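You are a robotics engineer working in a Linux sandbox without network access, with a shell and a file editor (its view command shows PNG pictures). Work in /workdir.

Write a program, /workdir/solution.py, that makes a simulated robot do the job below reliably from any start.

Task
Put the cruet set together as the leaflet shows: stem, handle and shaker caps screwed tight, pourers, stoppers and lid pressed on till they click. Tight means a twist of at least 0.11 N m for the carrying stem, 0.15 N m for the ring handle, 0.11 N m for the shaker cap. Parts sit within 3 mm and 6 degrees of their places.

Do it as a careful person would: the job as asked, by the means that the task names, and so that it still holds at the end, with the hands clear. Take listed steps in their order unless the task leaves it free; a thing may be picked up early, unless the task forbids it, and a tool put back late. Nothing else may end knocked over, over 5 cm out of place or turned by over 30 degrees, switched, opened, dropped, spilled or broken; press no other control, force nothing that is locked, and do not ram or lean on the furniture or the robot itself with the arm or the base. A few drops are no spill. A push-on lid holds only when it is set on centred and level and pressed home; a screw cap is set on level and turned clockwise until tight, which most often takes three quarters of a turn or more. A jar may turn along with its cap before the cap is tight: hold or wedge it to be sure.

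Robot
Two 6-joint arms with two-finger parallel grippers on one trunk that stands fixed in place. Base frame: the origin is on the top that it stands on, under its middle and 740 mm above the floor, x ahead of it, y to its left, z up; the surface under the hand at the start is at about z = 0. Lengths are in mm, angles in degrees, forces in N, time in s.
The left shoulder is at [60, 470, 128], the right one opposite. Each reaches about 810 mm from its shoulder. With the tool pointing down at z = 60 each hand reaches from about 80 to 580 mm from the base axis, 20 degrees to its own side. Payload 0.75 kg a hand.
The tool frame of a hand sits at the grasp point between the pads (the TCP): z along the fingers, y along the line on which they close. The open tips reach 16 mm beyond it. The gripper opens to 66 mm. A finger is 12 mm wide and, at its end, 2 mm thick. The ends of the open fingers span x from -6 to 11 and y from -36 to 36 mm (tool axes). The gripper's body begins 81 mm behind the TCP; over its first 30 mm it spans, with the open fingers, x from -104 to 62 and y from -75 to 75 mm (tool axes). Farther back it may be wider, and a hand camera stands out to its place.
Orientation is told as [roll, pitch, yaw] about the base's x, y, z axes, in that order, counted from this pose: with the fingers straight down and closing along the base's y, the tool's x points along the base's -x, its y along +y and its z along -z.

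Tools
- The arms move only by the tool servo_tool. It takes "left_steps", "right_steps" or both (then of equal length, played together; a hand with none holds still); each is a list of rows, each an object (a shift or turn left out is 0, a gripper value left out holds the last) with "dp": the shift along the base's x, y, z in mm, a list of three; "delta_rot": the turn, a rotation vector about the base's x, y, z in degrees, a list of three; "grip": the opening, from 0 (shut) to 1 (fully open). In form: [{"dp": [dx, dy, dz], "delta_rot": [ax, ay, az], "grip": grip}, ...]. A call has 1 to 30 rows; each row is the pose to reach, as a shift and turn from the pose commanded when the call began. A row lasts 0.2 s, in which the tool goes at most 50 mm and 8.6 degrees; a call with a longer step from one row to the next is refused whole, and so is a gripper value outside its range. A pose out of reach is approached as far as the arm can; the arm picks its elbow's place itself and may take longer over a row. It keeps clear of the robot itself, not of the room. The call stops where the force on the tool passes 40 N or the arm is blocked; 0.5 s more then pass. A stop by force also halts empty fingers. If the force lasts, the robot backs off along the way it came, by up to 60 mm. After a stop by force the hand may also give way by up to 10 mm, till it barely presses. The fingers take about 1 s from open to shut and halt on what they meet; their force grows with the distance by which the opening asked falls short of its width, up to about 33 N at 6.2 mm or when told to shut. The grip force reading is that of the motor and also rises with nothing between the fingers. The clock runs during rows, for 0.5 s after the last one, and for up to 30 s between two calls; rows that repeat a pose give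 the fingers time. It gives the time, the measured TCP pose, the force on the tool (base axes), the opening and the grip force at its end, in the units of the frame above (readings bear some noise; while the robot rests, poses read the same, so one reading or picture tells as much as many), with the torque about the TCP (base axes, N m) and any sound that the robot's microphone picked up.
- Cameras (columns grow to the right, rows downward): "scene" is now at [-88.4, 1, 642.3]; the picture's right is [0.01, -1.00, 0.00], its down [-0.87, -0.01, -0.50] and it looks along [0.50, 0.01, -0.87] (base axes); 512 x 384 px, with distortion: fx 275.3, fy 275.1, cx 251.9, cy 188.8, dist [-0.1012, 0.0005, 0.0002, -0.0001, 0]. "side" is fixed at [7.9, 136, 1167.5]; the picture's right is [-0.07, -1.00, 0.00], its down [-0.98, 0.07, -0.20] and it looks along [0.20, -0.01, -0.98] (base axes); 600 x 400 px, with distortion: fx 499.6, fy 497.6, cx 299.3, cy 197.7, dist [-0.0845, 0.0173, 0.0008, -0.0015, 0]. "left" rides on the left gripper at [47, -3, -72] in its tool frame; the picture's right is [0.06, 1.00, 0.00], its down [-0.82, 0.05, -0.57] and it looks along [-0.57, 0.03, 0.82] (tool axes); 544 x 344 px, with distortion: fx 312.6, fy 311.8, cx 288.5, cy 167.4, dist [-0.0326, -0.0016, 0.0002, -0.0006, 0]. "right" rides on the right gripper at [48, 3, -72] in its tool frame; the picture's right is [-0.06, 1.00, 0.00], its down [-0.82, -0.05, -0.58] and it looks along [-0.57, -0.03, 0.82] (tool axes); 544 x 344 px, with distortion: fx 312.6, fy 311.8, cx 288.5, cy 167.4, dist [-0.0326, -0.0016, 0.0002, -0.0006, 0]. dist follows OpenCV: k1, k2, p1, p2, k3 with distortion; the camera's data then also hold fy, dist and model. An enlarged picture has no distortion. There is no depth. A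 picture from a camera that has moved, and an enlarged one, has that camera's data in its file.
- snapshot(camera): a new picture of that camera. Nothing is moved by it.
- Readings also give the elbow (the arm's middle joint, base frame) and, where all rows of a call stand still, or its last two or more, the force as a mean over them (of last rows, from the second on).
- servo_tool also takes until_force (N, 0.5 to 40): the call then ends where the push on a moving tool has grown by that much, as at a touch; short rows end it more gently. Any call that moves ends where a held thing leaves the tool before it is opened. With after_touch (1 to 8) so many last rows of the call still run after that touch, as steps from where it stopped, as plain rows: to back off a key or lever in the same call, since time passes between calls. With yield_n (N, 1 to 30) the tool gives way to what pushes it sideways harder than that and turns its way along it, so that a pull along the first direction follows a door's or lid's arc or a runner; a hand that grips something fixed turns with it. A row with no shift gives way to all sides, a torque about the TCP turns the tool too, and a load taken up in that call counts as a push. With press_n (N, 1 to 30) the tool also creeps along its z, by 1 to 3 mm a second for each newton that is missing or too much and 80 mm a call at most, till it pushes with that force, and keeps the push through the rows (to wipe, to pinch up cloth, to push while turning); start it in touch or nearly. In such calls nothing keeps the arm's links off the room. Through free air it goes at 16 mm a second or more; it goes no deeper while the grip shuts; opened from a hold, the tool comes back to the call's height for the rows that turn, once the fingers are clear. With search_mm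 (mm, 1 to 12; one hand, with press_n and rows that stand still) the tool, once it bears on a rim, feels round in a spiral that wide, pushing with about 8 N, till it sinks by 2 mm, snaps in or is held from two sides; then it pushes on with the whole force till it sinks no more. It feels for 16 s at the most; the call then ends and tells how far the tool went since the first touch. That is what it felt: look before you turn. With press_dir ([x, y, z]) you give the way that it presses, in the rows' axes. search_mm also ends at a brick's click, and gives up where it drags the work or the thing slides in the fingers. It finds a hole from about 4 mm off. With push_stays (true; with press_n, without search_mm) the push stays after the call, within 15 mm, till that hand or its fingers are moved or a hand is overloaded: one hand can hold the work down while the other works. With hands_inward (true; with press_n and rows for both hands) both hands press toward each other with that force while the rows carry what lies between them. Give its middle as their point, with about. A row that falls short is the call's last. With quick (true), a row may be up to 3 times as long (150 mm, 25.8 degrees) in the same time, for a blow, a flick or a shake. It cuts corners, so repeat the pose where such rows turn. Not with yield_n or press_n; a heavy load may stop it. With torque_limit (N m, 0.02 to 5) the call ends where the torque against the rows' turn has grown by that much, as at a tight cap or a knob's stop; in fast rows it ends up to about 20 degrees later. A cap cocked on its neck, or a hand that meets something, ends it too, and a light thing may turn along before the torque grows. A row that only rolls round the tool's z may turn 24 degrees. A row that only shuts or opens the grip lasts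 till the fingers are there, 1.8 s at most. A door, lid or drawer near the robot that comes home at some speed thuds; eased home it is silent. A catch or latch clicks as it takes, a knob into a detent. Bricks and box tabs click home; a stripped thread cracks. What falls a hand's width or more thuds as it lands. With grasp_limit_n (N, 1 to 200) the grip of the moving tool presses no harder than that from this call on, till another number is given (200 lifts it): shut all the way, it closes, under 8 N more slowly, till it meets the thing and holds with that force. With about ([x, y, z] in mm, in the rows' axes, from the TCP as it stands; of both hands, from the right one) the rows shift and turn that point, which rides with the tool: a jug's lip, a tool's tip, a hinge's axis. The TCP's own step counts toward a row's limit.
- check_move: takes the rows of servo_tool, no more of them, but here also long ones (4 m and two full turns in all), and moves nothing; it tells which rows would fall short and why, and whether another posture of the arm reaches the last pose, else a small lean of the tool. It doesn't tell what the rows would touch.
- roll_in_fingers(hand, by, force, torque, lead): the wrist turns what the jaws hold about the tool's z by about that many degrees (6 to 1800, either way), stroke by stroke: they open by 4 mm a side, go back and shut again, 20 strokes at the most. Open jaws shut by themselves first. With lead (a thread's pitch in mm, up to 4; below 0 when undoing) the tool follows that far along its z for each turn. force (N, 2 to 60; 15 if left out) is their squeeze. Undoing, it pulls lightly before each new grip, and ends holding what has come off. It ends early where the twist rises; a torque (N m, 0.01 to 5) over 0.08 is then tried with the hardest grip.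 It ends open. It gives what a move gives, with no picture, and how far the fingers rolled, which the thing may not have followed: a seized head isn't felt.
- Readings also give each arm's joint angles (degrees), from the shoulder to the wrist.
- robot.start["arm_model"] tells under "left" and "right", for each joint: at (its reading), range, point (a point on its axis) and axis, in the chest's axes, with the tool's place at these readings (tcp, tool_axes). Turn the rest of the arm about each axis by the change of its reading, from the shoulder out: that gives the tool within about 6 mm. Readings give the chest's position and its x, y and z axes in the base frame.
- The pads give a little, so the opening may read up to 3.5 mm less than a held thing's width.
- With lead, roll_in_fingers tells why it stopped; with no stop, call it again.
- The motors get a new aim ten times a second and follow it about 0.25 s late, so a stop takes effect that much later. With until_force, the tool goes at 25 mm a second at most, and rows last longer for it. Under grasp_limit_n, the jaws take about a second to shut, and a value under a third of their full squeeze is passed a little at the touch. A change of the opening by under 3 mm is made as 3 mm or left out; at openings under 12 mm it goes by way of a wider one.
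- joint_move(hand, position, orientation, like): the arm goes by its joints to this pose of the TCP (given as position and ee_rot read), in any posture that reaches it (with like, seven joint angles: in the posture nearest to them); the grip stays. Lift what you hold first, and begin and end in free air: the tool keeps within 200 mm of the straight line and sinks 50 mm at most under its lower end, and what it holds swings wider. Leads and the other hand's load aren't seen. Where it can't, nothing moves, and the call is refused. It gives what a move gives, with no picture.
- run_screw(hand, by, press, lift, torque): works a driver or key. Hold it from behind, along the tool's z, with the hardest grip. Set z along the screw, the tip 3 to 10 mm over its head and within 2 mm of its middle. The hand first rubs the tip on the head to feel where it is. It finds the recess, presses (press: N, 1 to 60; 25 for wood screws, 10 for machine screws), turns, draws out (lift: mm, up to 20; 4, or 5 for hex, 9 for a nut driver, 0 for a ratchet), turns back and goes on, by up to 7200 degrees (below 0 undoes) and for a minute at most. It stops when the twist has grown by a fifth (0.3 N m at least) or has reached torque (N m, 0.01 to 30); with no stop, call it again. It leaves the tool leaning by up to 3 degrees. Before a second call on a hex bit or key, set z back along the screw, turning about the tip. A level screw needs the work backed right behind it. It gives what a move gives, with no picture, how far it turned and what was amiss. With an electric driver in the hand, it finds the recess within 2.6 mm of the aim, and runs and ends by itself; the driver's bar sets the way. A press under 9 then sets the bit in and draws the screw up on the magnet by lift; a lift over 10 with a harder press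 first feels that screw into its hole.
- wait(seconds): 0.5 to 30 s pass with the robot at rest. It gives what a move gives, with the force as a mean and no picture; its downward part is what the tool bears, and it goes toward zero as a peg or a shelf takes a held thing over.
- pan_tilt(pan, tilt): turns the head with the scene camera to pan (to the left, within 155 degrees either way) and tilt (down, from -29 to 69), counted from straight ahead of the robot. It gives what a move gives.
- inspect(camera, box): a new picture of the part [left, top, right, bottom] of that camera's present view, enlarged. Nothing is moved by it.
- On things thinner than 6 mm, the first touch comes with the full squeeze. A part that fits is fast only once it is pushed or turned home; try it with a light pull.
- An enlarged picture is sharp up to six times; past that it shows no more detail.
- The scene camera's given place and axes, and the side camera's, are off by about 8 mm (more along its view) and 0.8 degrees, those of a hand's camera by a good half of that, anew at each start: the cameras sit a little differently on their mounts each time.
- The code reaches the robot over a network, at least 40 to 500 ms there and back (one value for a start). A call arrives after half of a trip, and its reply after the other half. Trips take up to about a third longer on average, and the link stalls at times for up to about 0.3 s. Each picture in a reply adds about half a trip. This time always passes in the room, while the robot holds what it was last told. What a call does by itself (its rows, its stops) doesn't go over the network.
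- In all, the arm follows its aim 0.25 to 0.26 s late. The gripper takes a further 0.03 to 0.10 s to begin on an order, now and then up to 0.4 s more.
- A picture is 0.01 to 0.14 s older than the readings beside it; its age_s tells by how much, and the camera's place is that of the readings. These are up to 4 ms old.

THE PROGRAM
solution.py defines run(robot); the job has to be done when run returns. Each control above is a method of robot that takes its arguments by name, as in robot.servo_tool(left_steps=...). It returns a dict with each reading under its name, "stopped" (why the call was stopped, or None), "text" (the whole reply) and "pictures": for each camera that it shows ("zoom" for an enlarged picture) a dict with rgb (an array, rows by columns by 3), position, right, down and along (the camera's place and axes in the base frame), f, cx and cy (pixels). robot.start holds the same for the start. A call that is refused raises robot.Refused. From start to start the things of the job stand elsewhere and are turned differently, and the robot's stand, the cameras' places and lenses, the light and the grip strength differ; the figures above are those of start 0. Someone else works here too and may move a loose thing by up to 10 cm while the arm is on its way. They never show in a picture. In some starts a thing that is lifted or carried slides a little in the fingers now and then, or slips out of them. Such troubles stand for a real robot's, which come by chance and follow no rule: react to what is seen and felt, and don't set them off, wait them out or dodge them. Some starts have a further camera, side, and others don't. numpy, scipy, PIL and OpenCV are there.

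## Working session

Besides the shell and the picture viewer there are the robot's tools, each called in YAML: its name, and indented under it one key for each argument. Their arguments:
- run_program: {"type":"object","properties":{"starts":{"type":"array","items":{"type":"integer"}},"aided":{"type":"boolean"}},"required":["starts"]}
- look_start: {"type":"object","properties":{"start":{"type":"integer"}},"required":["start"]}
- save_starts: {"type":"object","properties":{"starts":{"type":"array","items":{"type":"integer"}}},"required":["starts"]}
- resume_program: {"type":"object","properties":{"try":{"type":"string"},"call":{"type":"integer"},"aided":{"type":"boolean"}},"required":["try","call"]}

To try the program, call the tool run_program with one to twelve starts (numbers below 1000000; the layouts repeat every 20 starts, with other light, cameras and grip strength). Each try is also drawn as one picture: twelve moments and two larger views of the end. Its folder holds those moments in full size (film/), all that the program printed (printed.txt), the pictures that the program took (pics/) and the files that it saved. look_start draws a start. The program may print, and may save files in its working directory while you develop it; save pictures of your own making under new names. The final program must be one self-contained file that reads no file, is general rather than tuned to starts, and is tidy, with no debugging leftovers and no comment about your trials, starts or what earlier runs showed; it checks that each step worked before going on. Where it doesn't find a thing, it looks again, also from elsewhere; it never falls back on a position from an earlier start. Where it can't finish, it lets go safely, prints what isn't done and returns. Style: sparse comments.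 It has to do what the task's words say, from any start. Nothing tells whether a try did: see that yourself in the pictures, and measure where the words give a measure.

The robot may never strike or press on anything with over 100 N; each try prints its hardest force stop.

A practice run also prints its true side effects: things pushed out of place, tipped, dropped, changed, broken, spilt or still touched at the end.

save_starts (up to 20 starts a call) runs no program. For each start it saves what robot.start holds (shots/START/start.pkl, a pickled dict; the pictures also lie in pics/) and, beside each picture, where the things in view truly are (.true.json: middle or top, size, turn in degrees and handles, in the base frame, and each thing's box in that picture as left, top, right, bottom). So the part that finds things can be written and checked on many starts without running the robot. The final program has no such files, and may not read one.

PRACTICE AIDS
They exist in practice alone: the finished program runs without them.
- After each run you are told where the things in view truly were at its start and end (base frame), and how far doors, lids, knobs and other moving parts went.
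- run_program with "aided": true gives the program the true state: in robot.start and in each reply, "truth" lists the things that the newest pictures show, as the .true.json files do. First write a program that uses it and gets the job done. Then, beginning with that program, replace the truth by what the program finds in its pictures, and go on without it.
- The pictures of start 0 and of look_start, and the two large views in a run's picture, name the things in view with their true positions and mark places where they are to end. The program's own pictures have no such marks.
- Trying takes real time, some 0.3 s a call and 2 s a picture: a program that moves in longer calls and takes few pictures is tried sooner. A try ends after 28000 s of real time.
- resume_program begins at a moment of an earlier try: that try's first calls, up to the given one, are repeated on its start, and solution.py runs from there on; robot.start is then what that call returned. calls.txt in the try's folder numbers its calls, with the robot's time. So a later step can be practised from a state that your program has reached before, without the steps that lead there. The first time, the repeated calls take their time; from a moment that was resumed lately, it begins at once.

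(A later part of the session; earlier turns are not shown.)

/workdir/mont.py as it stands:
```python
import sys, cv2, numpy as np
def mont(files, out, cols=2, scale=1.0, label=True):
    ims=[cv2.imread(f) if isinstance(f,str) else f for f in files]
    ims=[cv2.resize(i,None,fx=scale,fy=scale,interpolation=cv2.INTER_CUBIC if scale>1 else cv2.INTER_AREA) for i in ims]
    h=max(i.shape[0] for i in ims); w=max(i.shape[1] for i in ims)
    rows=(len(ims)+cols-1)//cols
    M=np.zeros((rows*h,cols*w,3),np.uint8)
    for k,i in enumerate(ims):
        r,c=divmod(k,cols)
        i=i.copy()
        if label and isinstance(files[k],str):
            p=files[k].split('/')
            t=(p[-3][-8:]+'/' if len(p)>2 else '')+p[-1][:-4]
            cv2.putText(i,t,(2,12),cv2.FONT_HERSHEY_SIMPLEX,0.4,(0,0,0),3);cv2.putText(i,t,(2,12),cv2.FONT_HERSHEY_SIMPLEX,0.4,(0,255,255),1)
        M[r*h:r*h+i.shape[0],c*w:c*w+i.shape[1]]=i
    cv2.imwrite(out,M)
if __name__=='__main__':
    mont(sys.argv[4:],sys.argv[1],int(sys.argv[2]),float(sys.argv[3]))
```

View /workdir/tmp/a.png

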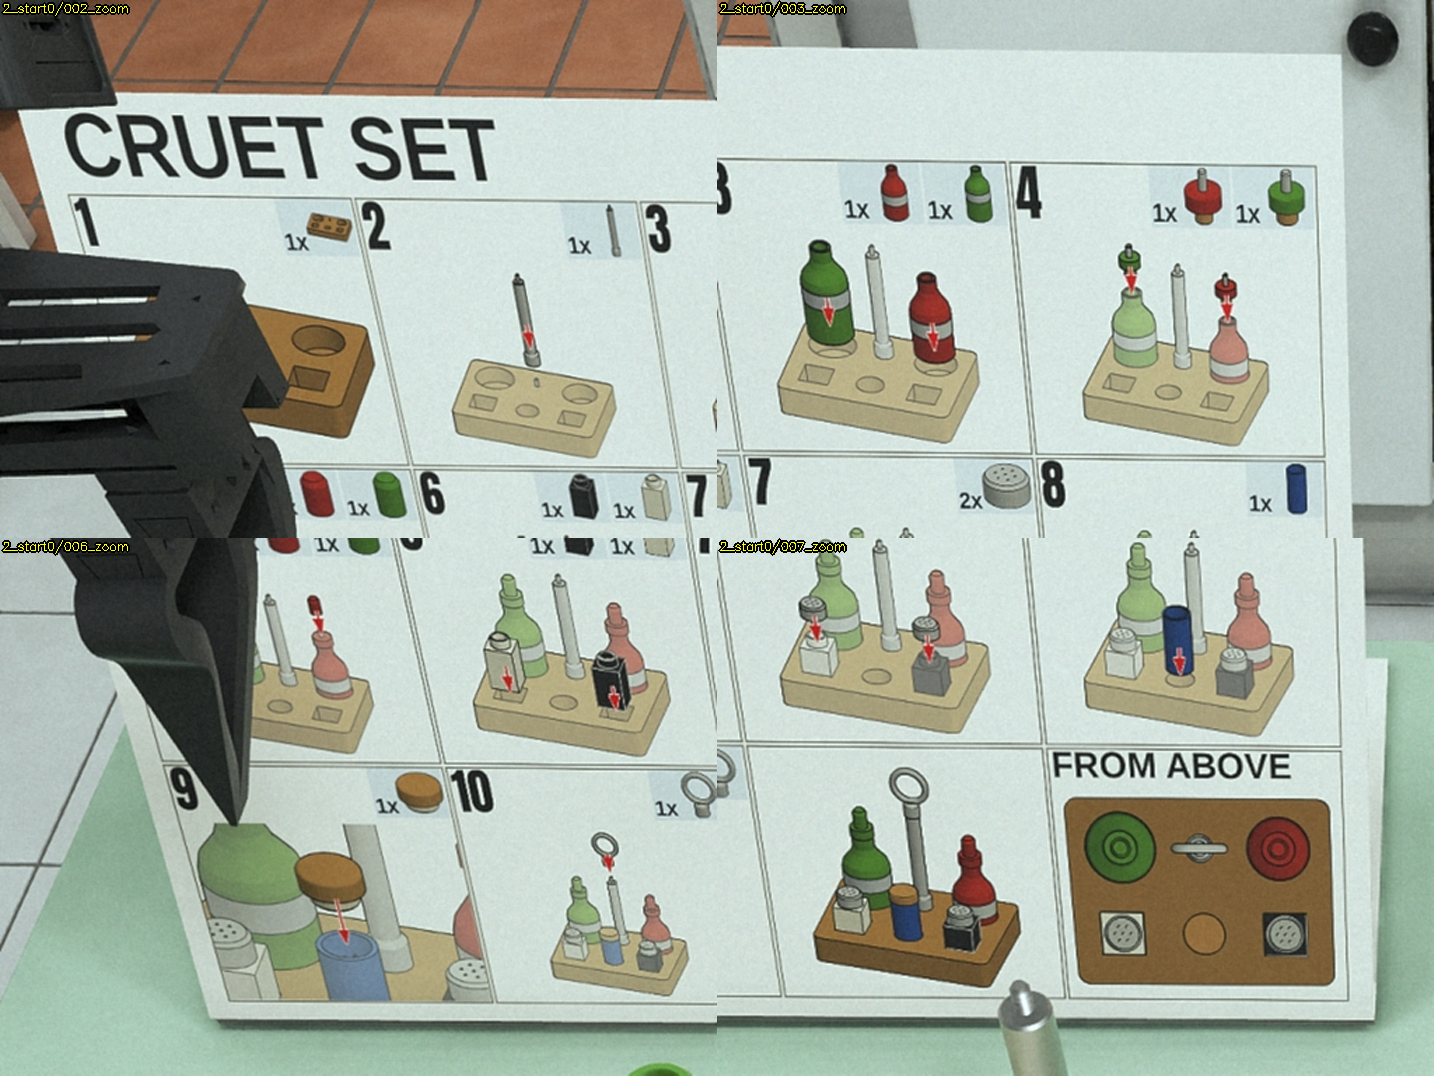

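View /workdir/tmp/b.png

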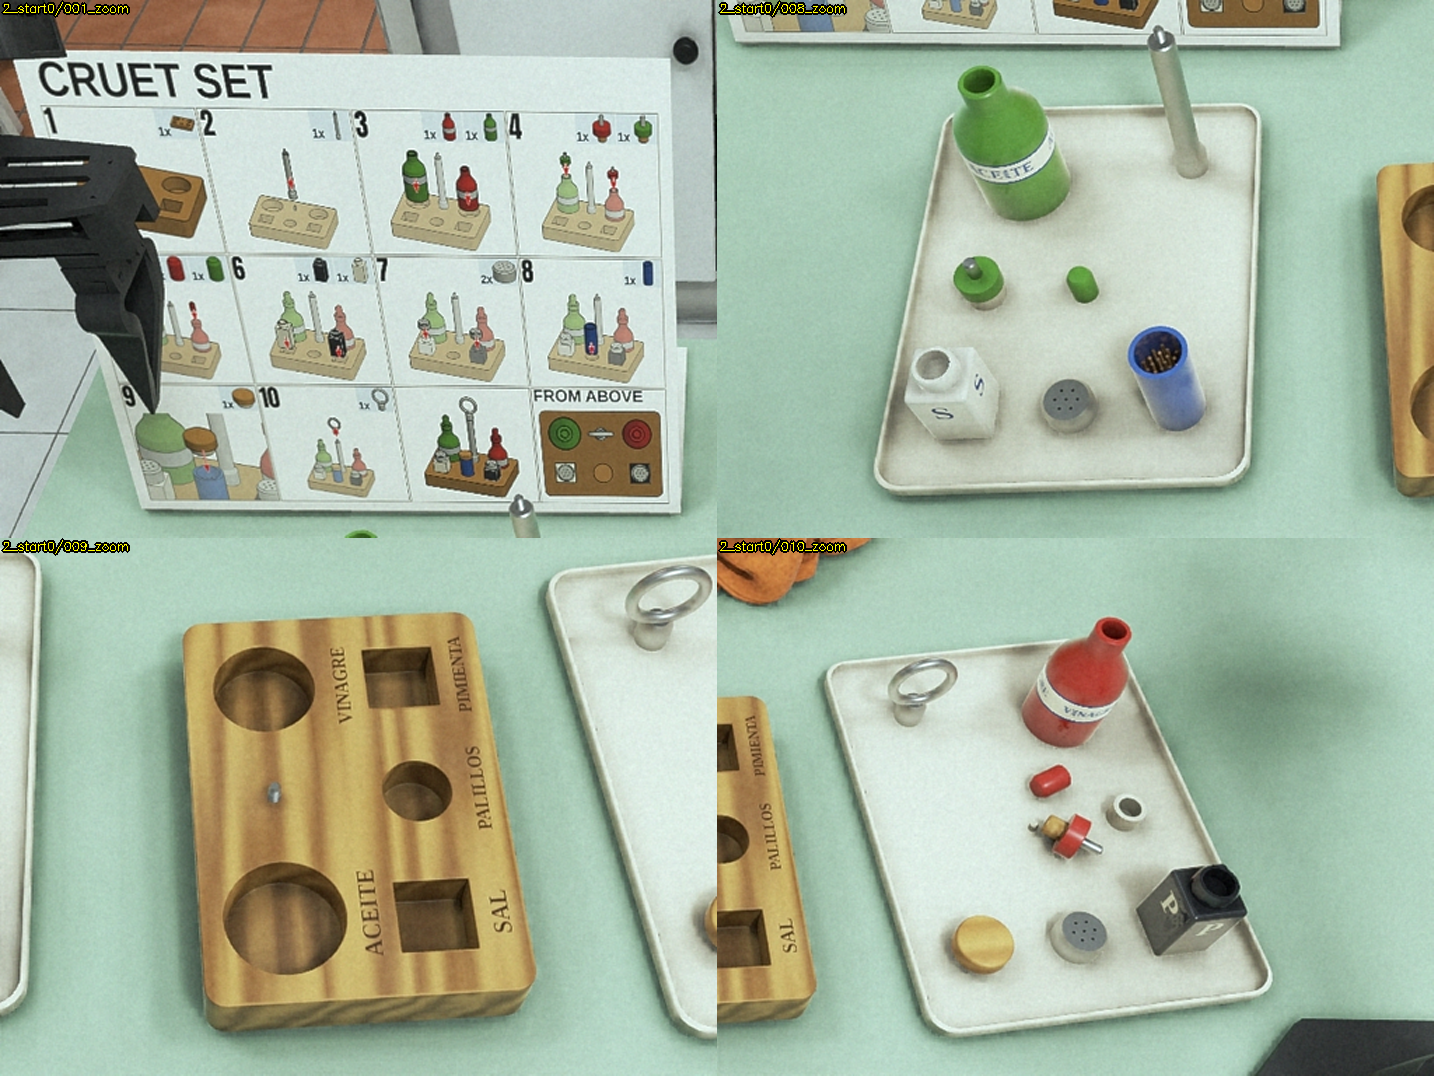

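```bash
cd /workdir; python3 - <<'EOF'
import json,pickle,glob,os
import cv2
from mont import mont
for s in range(20):
    T={}
    for cam in ('scene','side','left','right'):
        f=f'shots/{s}/pics/000_{cam}.true.json'
        if not os.path.exists(f): continue
        for t in json.load(open(f))['things']:
            T[(t['name'],tuple(t['centre']))]=t
    d=pickle.load(open(f'shots/{s}/start.pkl','rb'))
    print('START',s,list(d['pictures']),d['left_position'],d['right_position'],d['head pan, tilt'],d['chest position'], d['pictures']['scene']['position'])
    for t in T.values():
        print('   ',t['name'],t['centre'],t['size'],t['yaw'],t['tilt'],t['foot_top_z'], {k:v for k,v in t.items() if k not in ('name','centre','size','yaw','tilt','foot_top_z','box')} or '')
    if s==3: break
ims=[cv2.cvtColor(pickle.load(open(f'shots/{s}/start.pkl','rb'))['pictures']['scene']['rgb'],cv2.COLOR_RGB2BGR) for s in range(20)]
mont(ims[:9],'tmp/a.png',3,1.0); mont(ims[9:],'tmp/b.png',3,1.0)
EOF
```

```text
START 0 ['scene', 'right', 'left', 'side'] [318.9, 331.8, 275.5] [401.5, -592.6, 212.4] [0.8, 60.2] [-0.1, -0.0, 128.1] [-88.4   1.  642.3]
    cruet block [259.0, -60.0, 23.0] [210.0, 150.0, 46.0] 4.0 0 [0.0, 46.0] 
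    oil cruet [357.0, 249.0, 57.0] [55.0, 55.0, 105.0] -87.0 0 [4.0, 109.0] 
    vinegar cruet [376.0, -329.0, 50.0] [49.0, 49.0, 92.0] -82.0 0 [4.0, 96.0] 
    salt shaker [197.0, 257.0, 35.0] [34.0, 34.0, 62.0] -87.0 0 [4.0, 66.0] 
    pepper shaker [220.0, -367.0, 35.0] [34.0, 34.0, 62.0] -82.0 0 [4.0, 66.0] 
    toothpick pot [203.0, 135.0, 39.0] [33.0, 33.0, 70.0] -87.0 0 [4.0, 74.0] 
    carrying stem [377.0, 145.0, 69.0] [22.0, 22.0, 130.0] -87.0 0 [4.0, 134.0] 
    ring handle [377.0, -228.0, 34.0] [46.0, 18.0, 60.0] -82.0 0 [4.0, 64.0] 
    oil pourer [277.0, 260.0, 24.0] [27.0, 27.0, 37.0] -87.0 0 [5.0, 42.0] 
    oil stopper [280.0, 200.0, 15.0] [16.0, 16.0, 22.0] -87.0 0 [4.0, 26.0] 
    vinegar pourer [277.0, -315.0, 17.0] [27.0, 27.0, 37.0] -122.0 92 [3.0, 31.0] 
    vinegar stopper [320.0, -310.0, 12.0] [16.0, 16.0, 22.0] 105.0 90 [4.0, 20.0] 
    shaker cap [200.0, 197.0, 11.0] [31.0, 31.0, 14.0] -87.0 0 [4.0, 19.0] 
    shaker cap [212.0, -308.0, 11.0] [31.0, 31.0, 14.0] -82.0 0 [4.0, 19.0] 
    toothpick lid [203.0, -247.0, 14.0] [34.0, 34.0, 19.0] -82.0 0 [4.0, 23.0] 
    parts tray [285.0, 201.0, 9.0] [210.0, 270.0, 17.0] -87.0 0 [0.0, 17.0] 
START 1 ['scene', 'right', 'left', 'side'] [314.4, 382.0, 299.4] [394.8, -470.4, 202.1] [-12.3, 63.2] [0.0, 0.2, 128.0] [-93.9 -14.4 638.7]
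    cruet block [278.0, -37.0, 23.0] [210.0, 150.0, 46.0] -88.0 0 [0.0, 46.0] 
    oil cruet [355.0, 245.0, 57.0] [55.0, 55.0, 105.0] -90.0 0 [4.0, 109.0] 
    vinegar cruet [373.0, -315.0, 50.0] [49.0, 49.0, 92.0] -88.0 0 [4.0, 96.0] 
    salt shaker [195.0, 260.0, 35.0] [34.0, 34.0, 62.0] -90.0 0 [4.0, 66.0] 
    pepper shaker [214.0, -336.0, 35.0] [34.0, 34.0, 62.0] -88.0 0 [4.0, 66.0] 
    toothpick pot [195.0, 138.0, 39.0] [33.0, 33.0, 70.0] -90.0 0 [4.0, 74.0] 
    carrying stem [370.0, 140.0, 69.0] [22.0, 22.0, 130.0] -90.0 0 [4.0, 134.0] 
    ring handle [384.0, -214.0, 34.0] [46.0, 18.0, 60.0] -88.0 0 [4.0, 64.0] 
    oil pourer [275.0, 260.0, 24.0] [27.0, 27.0, 37.0] -90.0 0 [5.0, 42.0] 
    oil stopper [311.0, 171.0, 12.0] [16.0, 16.0, 22.0] -174.0 90 [4.0, 20.0] 
    vinegar pourer [262.0, -280.0, 17.0] [27.0, 27.0, 37.0] -13.0 92 [3.0, 31.0] 
    vinegar stopper [314.0, -293.0, 12.0] [16.0, 16.0, 22.0] -124.0 90 [4.0, 20.0] 
    shaker cap [195.0, 200.0, 11.0] [31.0, 31.0, 14.0] -90.0 0 [4.0, 19.0] 
    shaker cap [211.0, -276.0, 11.0] [31.0, 31.0, 14.0] -88.0 0 [4.0, 19.0] 
    toothpick lid [209.0, -214.0, 14.0] [34.0, 34.0, 19.0] -88.0 0 [4.0, 23.0] 
    parts tray [296.0, -273.0, 9.0] [210.0, 270.0, 17.0] -88.0 0 [0.0, 17.0] 
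START 2 ['scene', 'right', 'left', 'side'] [389.0, 292.7, 256.2] [389.9, -621.3, 212.5] [0.9, 48.6] [-0.2, -0.1, 128.1] [-74.8   1.3 658.2]
    cruet block [350.0, -39.0, 23.0] [210.0, 150.0, 46.0] -152.0 0 [0.0, 46.0] 
    oil cruet [466.0, 252.0, 57.0] [55.0, 55.0, 105.0] -91.0 0 [4.0, 109.0] 
    vinegar cruet [455.0, -345.0, 50.0] [49.0, 49.0, 92.0] -90.0 0 [4.0, 96.0] 
    salt shaker [306.0, 269.0, 35.0] [34.0, 34.0, 62.0] -91.0 0 [4.0, 66.0] 
    pepper shaker [295.0, -360.0, 35.0] [34.0, 34.0, 62.0] -90.0 0 [4.0, 66.0] 
    toothpick pot [305.0, 147.0, 39.0] [33.0, 33.0, 70.0] -91.0 0 [4.0, 74.0] 
    carrying stem [480.0, 147.0, 69.0] [22.0, 22.0, 130.0] -91.0 0 [4.0, 134.0] 
    ring handle [470.0, -245.0, 34.0] [46.0, 18.0, 60.0] -90.0 0 [4.0, 64.0] 
    oil pourer [361.0, 276.0, 17.0] [27.0, 27.0, 37.0] -141.0 92 [3.0, 31.0] 
    oil stopper [420.0, 181.0, 12.0] [16.0, 16.0, 22.0] 107.0 90 [4.0, 20.0] 
    vinegar pourer [375.0, -360.0, 24.0] [27.0, 27.0, 37.0] -90.0 0 [5.0, 42.0] 
    vinegar stopper [427.0, -278.0, 12.0] [16.0, 16.0, 22.0] 34.0 90 [4.0, 20.0] 
    shaker cap [306.0, 209.0, 11.0] [31.0, 31.0, 14.0] -91.0 0 [4.0, 19.0] 
    shaker cap [295.0, -300.0, 11.0] [31.0, 31.0, 14.0] -90.0 0 [4.0, 19.0] 
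    toothpick lid [295.0, -238.0, 14.0] [34.0, 34.0, 19.0] -90.0 0 [4.0, 23.0] 
    parts tray [391.0, 208.0, 9.0] [210.0, 270.0, 17.0] -91.0 0 [0.0, 17.0] 
START 3 ['scene', 'right', 'left', 'side'] [315.5, 468.1, 284.0] [287.5, 3.8, 219.4] [-2.5, 64.6] [-0.0, -0.2, 128.1] [-94.4  -2.9 637. ]
    cruet block [169.0, 15.0, 23.0] [210.0, 150.0, 46.0] -89.0 0 [0.0, 46.0] 
    oil cruet [265.0, 267.0, 57.0] [55.0, 55.0, 105.0] -113.0 0 [4.0, 109.0] 
    vinegar cruet [259.0, -272.0, 50.0] [49.0, 49.0, 92.0] -88.0 0 [4.0, 96.0] 
    salt shaker [95.0, 310.0, 35.0] [34.0, 34.0, 62.0] -90.0 0 [4.0, 66.0] 
    pepper shaker [100.0, -293.0, 35.0] [34.0, 34.0, 62.0] -88.0 0 [4.0, 66.0] 
    toothpick pot [95.0, 188.0, 39.0] [33.0, 33.0, 70.0] -90.0 0 [4.0, 74.0] 
    carrying stem [270.0, 190.0, 69.0] [22.0, 22.0, 130.0] -90.0 0 [4.0, 134.0] 
    ring handle [270.0, -172.0, 34.0] [46.0, 18.0, 60.0] -88.0 0 [4.0, 64.0] 
    oil pourer [175.0, 310.0, 24.0] [27.0, 27.0, 37.0] -90.0 0 [5.0, 42.0] 
    oil stopper [147.0, 235.0, 12.0] [16.0, 16.0, 22.0] 145.0 90 [4.0, 20.0] 
    vinegar pourer [187.0, -264.0, 17.0] [27.0, 27.0, 37.0] 7.0 92 [3.0, 31.0] 
    vinegar stopper [200.0, -222.0, 12.0] [16.0, 16.0, 22.0] -67.0 90 [4.0, 20.0] 
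    shaker cap [95.0, 250.0, 11.0] [31.0, 31.0, 14.0] -90.0 0 [4.0, 19.0] 
    shaker cap [97.0, -233.0, 11.0] [31.0, 31.0, 14.0] -88.0 0 [4.0, 19.0] 
    toothpick lid [95.0, -171.0, 14.0] [34.0, 34.0, 19.0] -88.0 0 [4.0, 23.0] Traceback (most recent call last):
  File "<stdin>", line 14, in <module>
KeyError: 'size'
```

View /workdir/tmp/a.png

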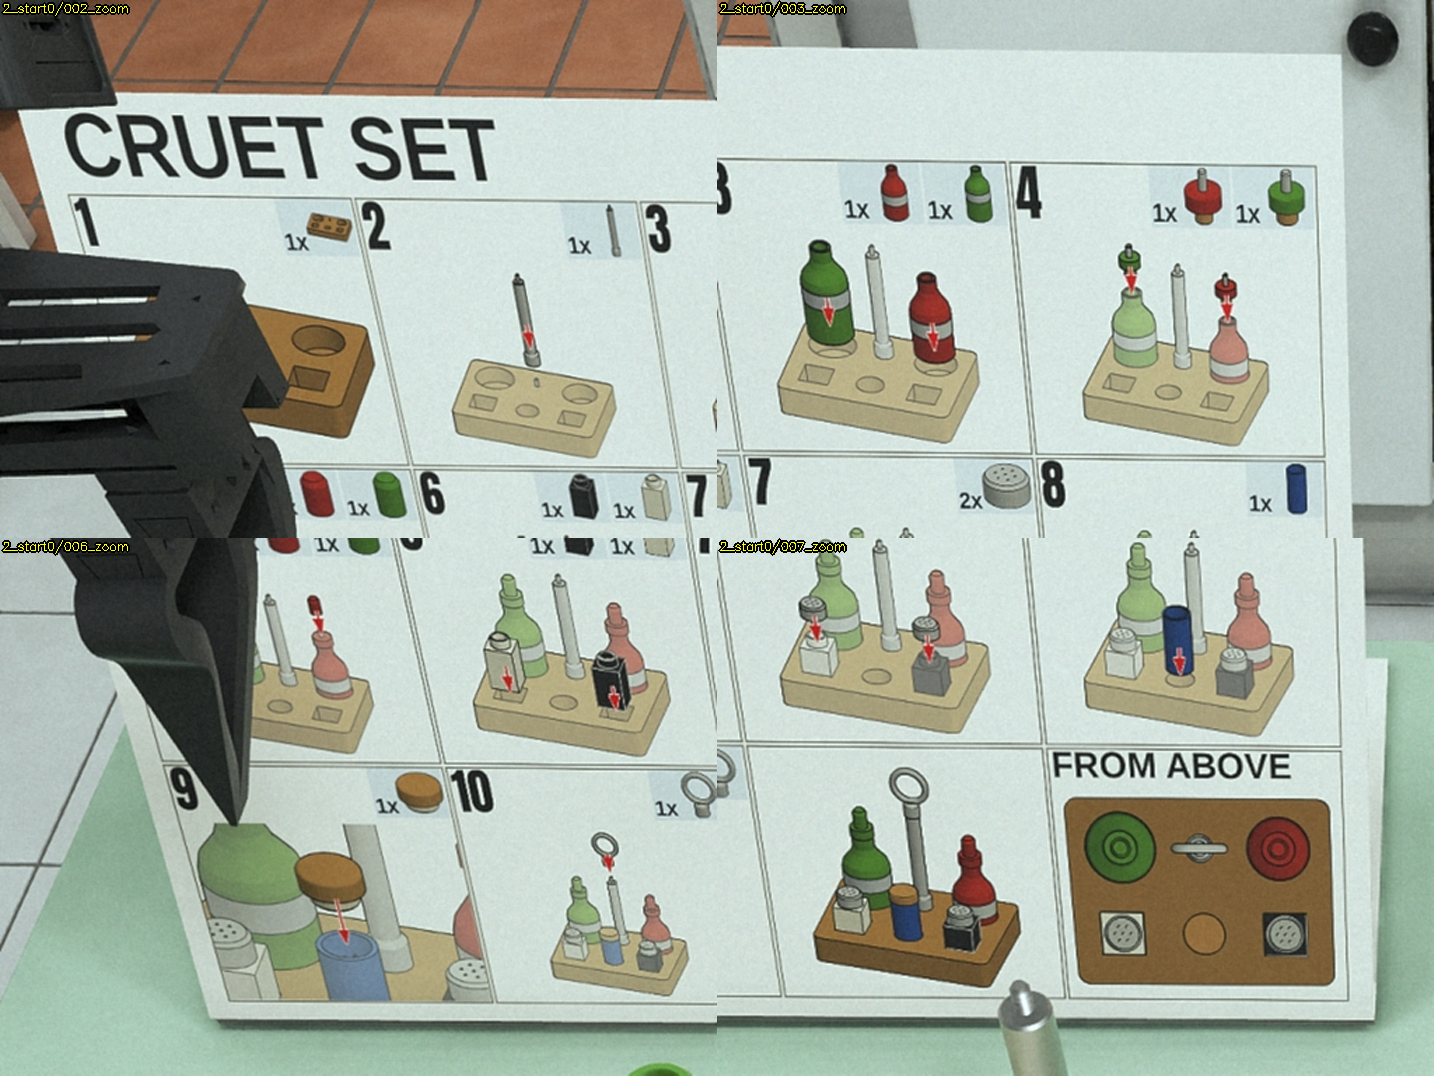

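View /workdir/tmp/b.png

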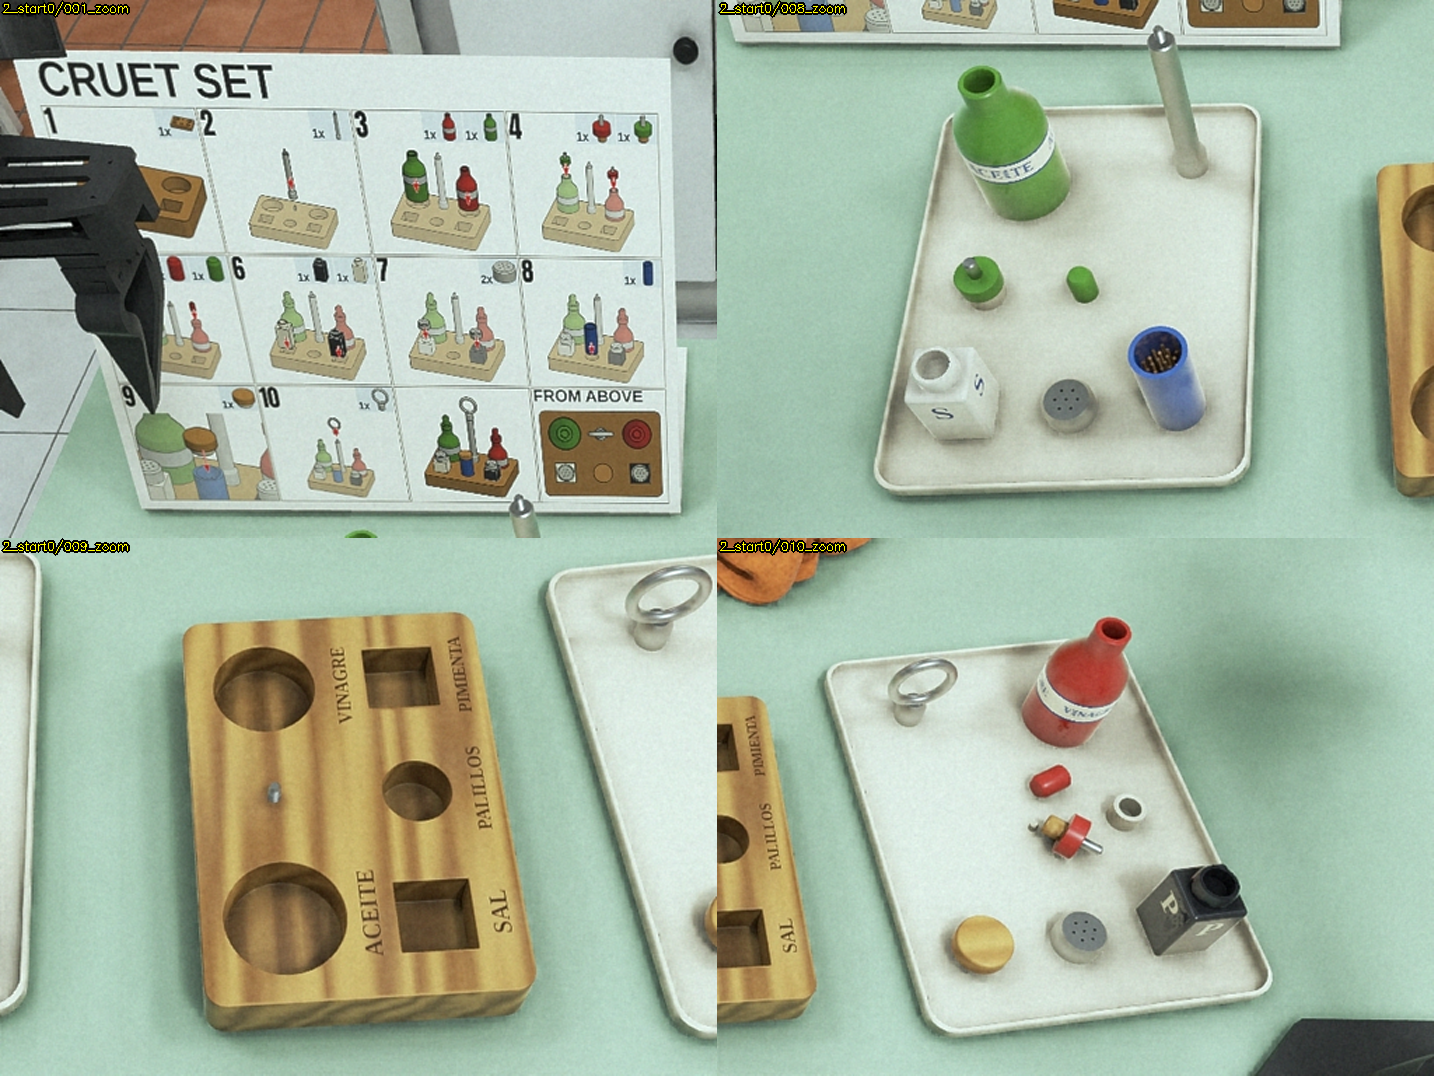

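```bash
cd /workdir; python3 - <<'EOF'
import json,pickle,glob,os
import cv2, numpy as np
from mont import mont
sizes={}
for s in range(20):
    T={}
    for cam in ('scene','side','left','right'):
        f=f'shots/{s}/pics/000_{cam}.true.json'
        if not os.path.exists(f): continue
        for t in json.load(open(f))['things']:
            T[(t['name'],str(t.get('centre')))]=t
    d=pickle.load(open(f'shots/{s}/start.pkl','rb'))
    out=[]
    for t in T.values():
        if 'size' not in t: out.append(str({k:v for k,v in t.items() if k!='box'})); continue
        sizes.setdefault(t['name'],set()).add(tuple(t['size']))
        n=''.join(w[:3] for w in t['name'].split())
        c=t['centre']
        if n in('crublo','partra') or t['tilt']>5 or n in ('carste','rinhan'):
            out.append(f"{n}({c[0]:.0f},{c[1]:.0f},y{t['yaw']:.0f}{',LY' if t['tilt']>5 else ''})")
    print(s,'side' in d['pictures'],len(T),' '.join(out))
print(sizes)
ims=[cv2.cvtColor(pickle.load(open(f'shots/{s}/start.pkl','rb'))['pictures']['scene']['rgb'],cv2.COLOR_RGB2BGR) for s in range(20)]
mont(ims[:9],'tmp/a.png',3,1.0); mont(ims[9:],'tmp/b.png',3,1.0)
EOF
```

```text
0 True 16 crublo(259,-60,y4) carste(377,145,y-87) rinhan(377,-228,y-82) vinpou(277,-315,y-122,LY) vinsto(320,-310,y105,LY) partra(285,201,y-87)
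1 True 16 crublo(278,-37,y-88) carste(370,140,y-90) rinhan(384,-214,y-88) oilsto(311,171,y-174,LY) vinpou(262,-280,y-13,LY) vinsto(314,-293,y-124,LY) partra(296,-273,y-88)
2 True 16 crublo(350,-39,y-152) carste(480,147,y-91) rinhan(470,-245,y-90) oilpou(361,276,y-141,LY) oilsto(420,181,y107,LY) vinsto(427,-278,y34,LY) partra(391,208,y-91)
3 True 16 crublo(169,15,y-89) carste(270,190,y-90) rinhan(270,-172,y-88) oilsto(147,235,y145,LY) vinpou(187,-264,y7,LY) vinsto(200,-222,y-67,LY) {'name': 'orange t-shirt', 'centre': [473.0, -91.0, 32.0], 'corners': [[372.0, -40.0, 4.0], [520.0, -208.0, 8.0], [572.0, -125.0, 2.0], [402.0, 9.0, 4.0]], 'top_z': 111.0, 'own_corners': [[394.0, -95.0, 1.0], [466.0, -87.0, 1.0], [522.0, -189.0, 1.0], [418.0, -14.0, 1.0]], 'lies_open': 0.21, 'neck': [557.0, -114.0, 5.0]}
4 True 16 crublo(329,-15,y-87) carste(430,185,y-90) rinhan(431,-190,y-90) oilpou(304,290,y-129,LY) partra(341,-244,y-90)
5 True 16 crublo(273,-30,y9) carste(370,140,y-90) rinhan(365,-243,y-91) oilsto(281,186,y100,LY) vinsto(292,-305,y-110,LY) partra(275,-297,y-91)
6 True 16 crublo(273,-42,y-91) carste(379,142,y-86) rinhan(377,-243,y-95) vinsto(249,-295,y-167,LY) partra(285,195,y-86)
7 True 16 crublo(278,-53,y-72) carste(353,141,y-100) rinhan(379,-257,y-89) oilpou(299,192,y173,LY) oilsto(241,193,y-25,LY) vinpou(307,-342,y80,LY) vinsto(250,-300,y-58,LY) partra(289,-313,y-89)
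8 True 16 crublo(235,-77,y174) carste(370,140,y-90) rinhan(380,-247,y-92) oilsto(279,172,y175,LY) vinpou(260,-316,y12,LY) vinsto(308,-292,y-6,LY) partra(280,200,y-90)
9 True 16 crublo(243,-19,y3) carste(370,184,y-94) rinhan(383,-195,y-90) oilsto(326,234,y-94,LY) vinpou(262,-319,y-64,LY) partra(293,-250,y-90)
10 True 16 crublo(169,-15,y-95) carste(273,191,y-90) rinhan(270,-195,y-90) oilsto(208,242,y-38,LY) vinpou(152,-299,y-149,LY) vinsto(195,-265,y83,LY) {'name': 'orange t-shirt', 'centre': [473.0, -91.0, 32.0], 'corners': [[372.0, -40.0, 4.0], [520.0, -208.0, 8.0], [572.0, -125.0, 2.0], [402.0, 9.0, 4.0]], 'top_z': 111.0, 'own_corners': [[394.0, -95.0, 1.0], [466.0, -87.0, 1.0], [522.0, -189.0, 1.0], [418.0, -14.0, 1.0]], 'lies_open': 0.21, 'neck': [557.0, -114.0, 5.0]}
11 True 16 crublo(241,-49,y-114) carste(370,140,y-90) rinhan(370,-245,y-90) oilsto(249,182,y13,LY) vinpou(251,-348,y-104,LY) vinsto(301,-278,y-127,LY) partra(280,200,y-90)
12 True 16 crublo(265,-5,y-85) carste(371,193,y-87) rinhan(370,-195,y-90) oilpou(313,237,y-176,LY) partra(280,-250,y-90)
13 True 16 crublo(325,0,y-29) carste(420,190,y-90) rinhan(420,-195,y-90) oilpou(298,314,y-122,LY) oilsto(385,239,y-94,LY) vinsto(364,-219,y3,LY) partra(330,250,y-90)
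14 True 16 crublo(286,-49,y-24) carste(418,130,y-90) rinhan(420,-245,y-90) oilpou(342,236,y14,LY) oilsto(290,238,y110,LY) vinpou(297,-384,y-148,LY) vinsto(301,-308,y-103,LY) partra(330,-300,y-90)
15 True 16 crublo(325,56,y161) carste(420,240,y-90) rinhan(423,-151,y-96) oilpou(298,379,y116,LY) oilsto(326,271,y-21,LY) vinsto(320,-215,y18,LY) partra(330,300,y-90)
16 True 16 crublo(266,-66,y-12) carste(366,132,y-89) rinhan(376,-240,y-87) oilpou(320,173,y-154,LY) oilsto(252,241,y48,LY) vinsto(280,-272,y-172,LY) partra(275,191,y-89)
17 True 16 crublo(342,-47,y-76) carste(472,144,y-90) rinhan(470,-245,y-90) vinsto(364,-310,y37,LY) partra(382,204,y-90)
18 True 16 crublo(296,-20,y-10) carste(423,140,y-89) rinhan(409,-216,y-86) oilpou(350,236,y-90,LY) oilsto(356,172,y-147,LY) vinpou(304,-320,y100,LY) vinsto(344,-298,y-143,LY) partra(332,198,y-89)
19 True 16 crublo(271,-57,y-98) carste(368,137,y-95) rinhan(368,-241,y-89) vinsto(317,-282,y-15,LY) partra(284,205,y-95)
{'cruet block': {(210.0, 150.0, 46.0)}, 'oil cruet': {(55.0, 55.0, 105.0)}, 'vinegar cruet': {(49.0, 49.0, 92.0)}, 'salt shaker': {(34.0, 34.0, 62.0)}, 'pepper shaker': {(34.0, 34.0, 62.0)}, 'toothpick pot': {(33.0, 33.0, 70.0)}, 'carrying stem': {(22.0, 22.0, 130.0)}, 'ring handle': {(46.0, 18.0, 60.0)}, 'oil pourer': {(27.0, 27.0, 37.0)}, 'oil stopper': {(16.0, 16.0, 22.0)}, 'vinegar pourer': {(27.0, 27.0, 37.0)}, 'vinegar stopper': {(16.0, 16.0, 22.0)}, 'shaker cap': {(31.0, 31.0, 14.0)}, 'toothpick lid': {(34.0, 34.0, 19.0)}, 'parts tray': {(210.0, 270.0, 17.0)}}
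```

View /workdir/tmp/a.png

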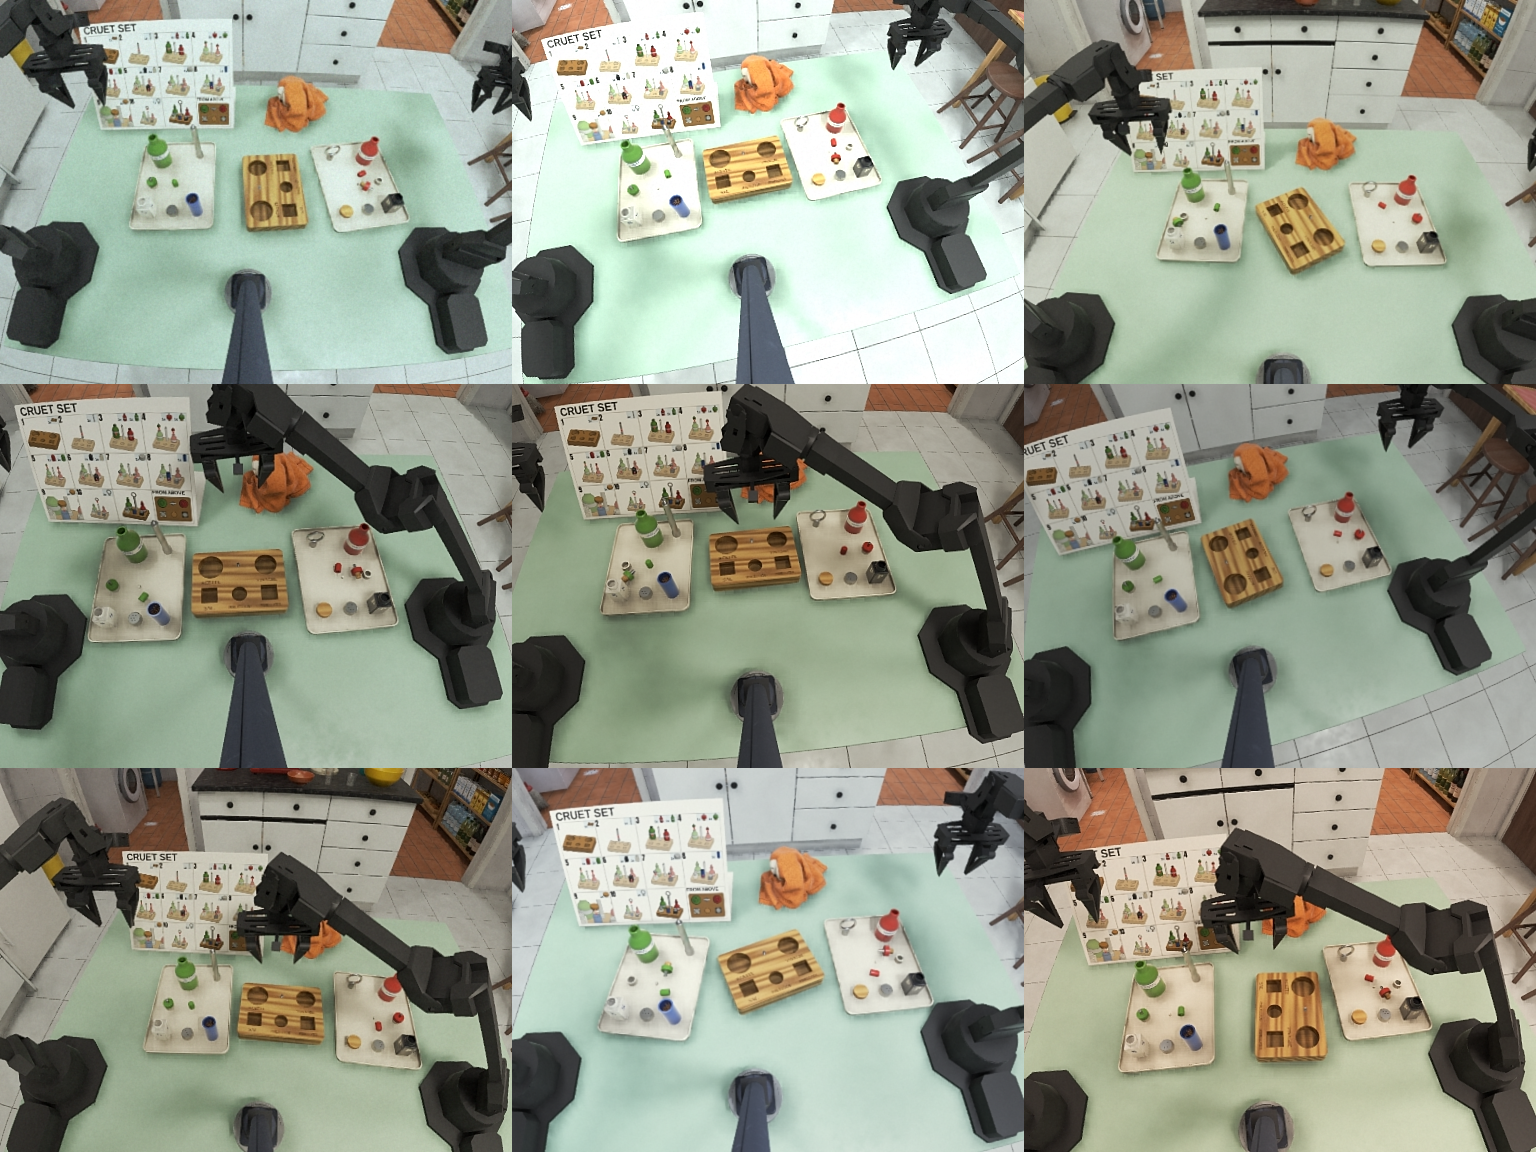

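View /workdir/tmp/b.png

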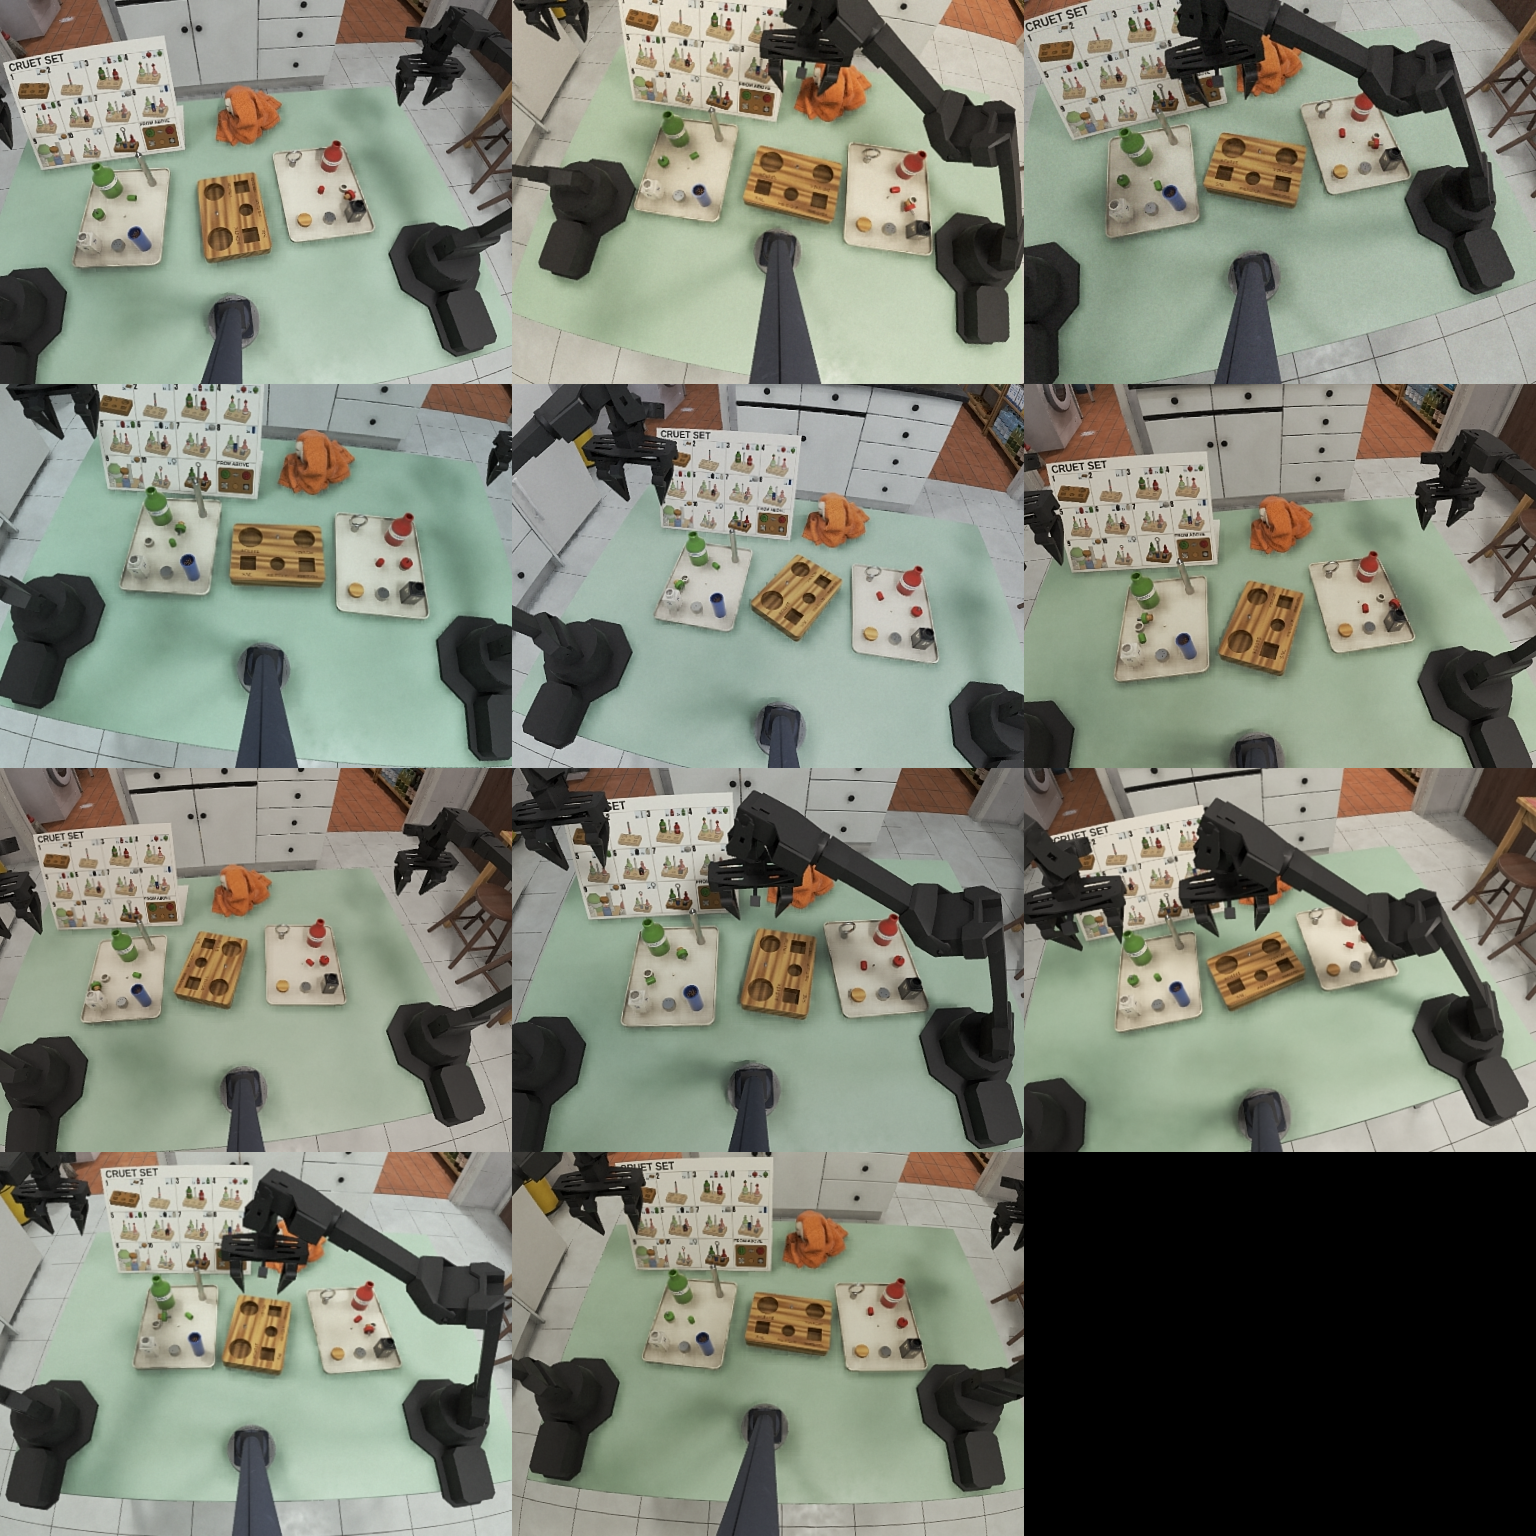

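```bash
cd /workdir; cat > solution.py <<'EOF'
import pickle, time, numpy as np
from scipy.spatial.transform import Rotation as Rot
R0=np.diag([-1.,1,-1])
def rot(e): return Rot.from_euler('xyz',e,degrees=True).as_matrix()@R0
def run(robot):
    st={'r':robot.start}
    cmd={h:[np.array(robot.start[h+'_position'],float),rot(robot.start[h+'_ee_rot'])] for h in ('left','right')}
    log=[]
    def go(h,p,R,grip=None,n=None,**kw):
        dp=np.array(p)-cmd[h][0]; dr=Rot.from_matrix(R@cmd[h][1].T).as_rotvec(degrees=True)
        n=n or int(max(np.linalg.norm(dp)/35,np.linalg.norm(dr)/7))+1
        rows=[{'dp':list(dp*(i+1)/n),'delta_rot':list(dr*(i+1)/n)} for i in range(n)]
        if grip is not None:
            for r in rows: r['grip']=grip
        t=time.time()
        r=robot.servo_tool(**{h+'_steps':rows},**kw)
        cmd[h]=[np.array(p,float),R]
        e=Rot.from_matrix(rot(r[h+'_ee_rot'])@R.T).as_rotvec(degrees=True)
        print(h,'cmd',np.round(p,1),'err',np.round(np.array(r[h+'_position'])-p,1),np.round(e,1),'F',r[h+'_contact_force'],'t',r['t'],'real %.1f'%(time.time()-t),r['stopped'],list(r.get('pictures',{})))
        st['r']=r
        return r
    def snap(c):
        t=time.time()
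        r=robot.snapshot(camera=c); print('snap real %.1f'%(time.time()-t), list(r.keys()), r['text'][:300])
        return r
    r=go('left',[250,200,200],R0)
    print(r['text'])
    print(r.keys())
    snap('left')
    for d in ([1,0,0],[1,0,0],[1,0,0],[1,0,0],[1,0,0],[1,0,0],[-1,0,0],[-1,0,0],[-1,0,0],[-1,0,0],[-2,0,0],[0,2,0],[0,2,0],[0,2,0],[0,-2,0],[0,-2,0],[0,-2,0],[0,0,2],[0,0,2],[0,0,2],[0,0,2],[0,0,-2],[0,0,-2],[0,0,-2],[0,0,-2]):
        go('left',cmd['left'][0]+d,R0)
    go('right',[250,-60,150],R0)
    snap('right')
    snap('scene')
    r=robot.wait(seconds=1); print(r['text'])
    go('right',[250,-60,150],R0,grip=0)
    snap('right')
EOF
```

```text
(no output)
```

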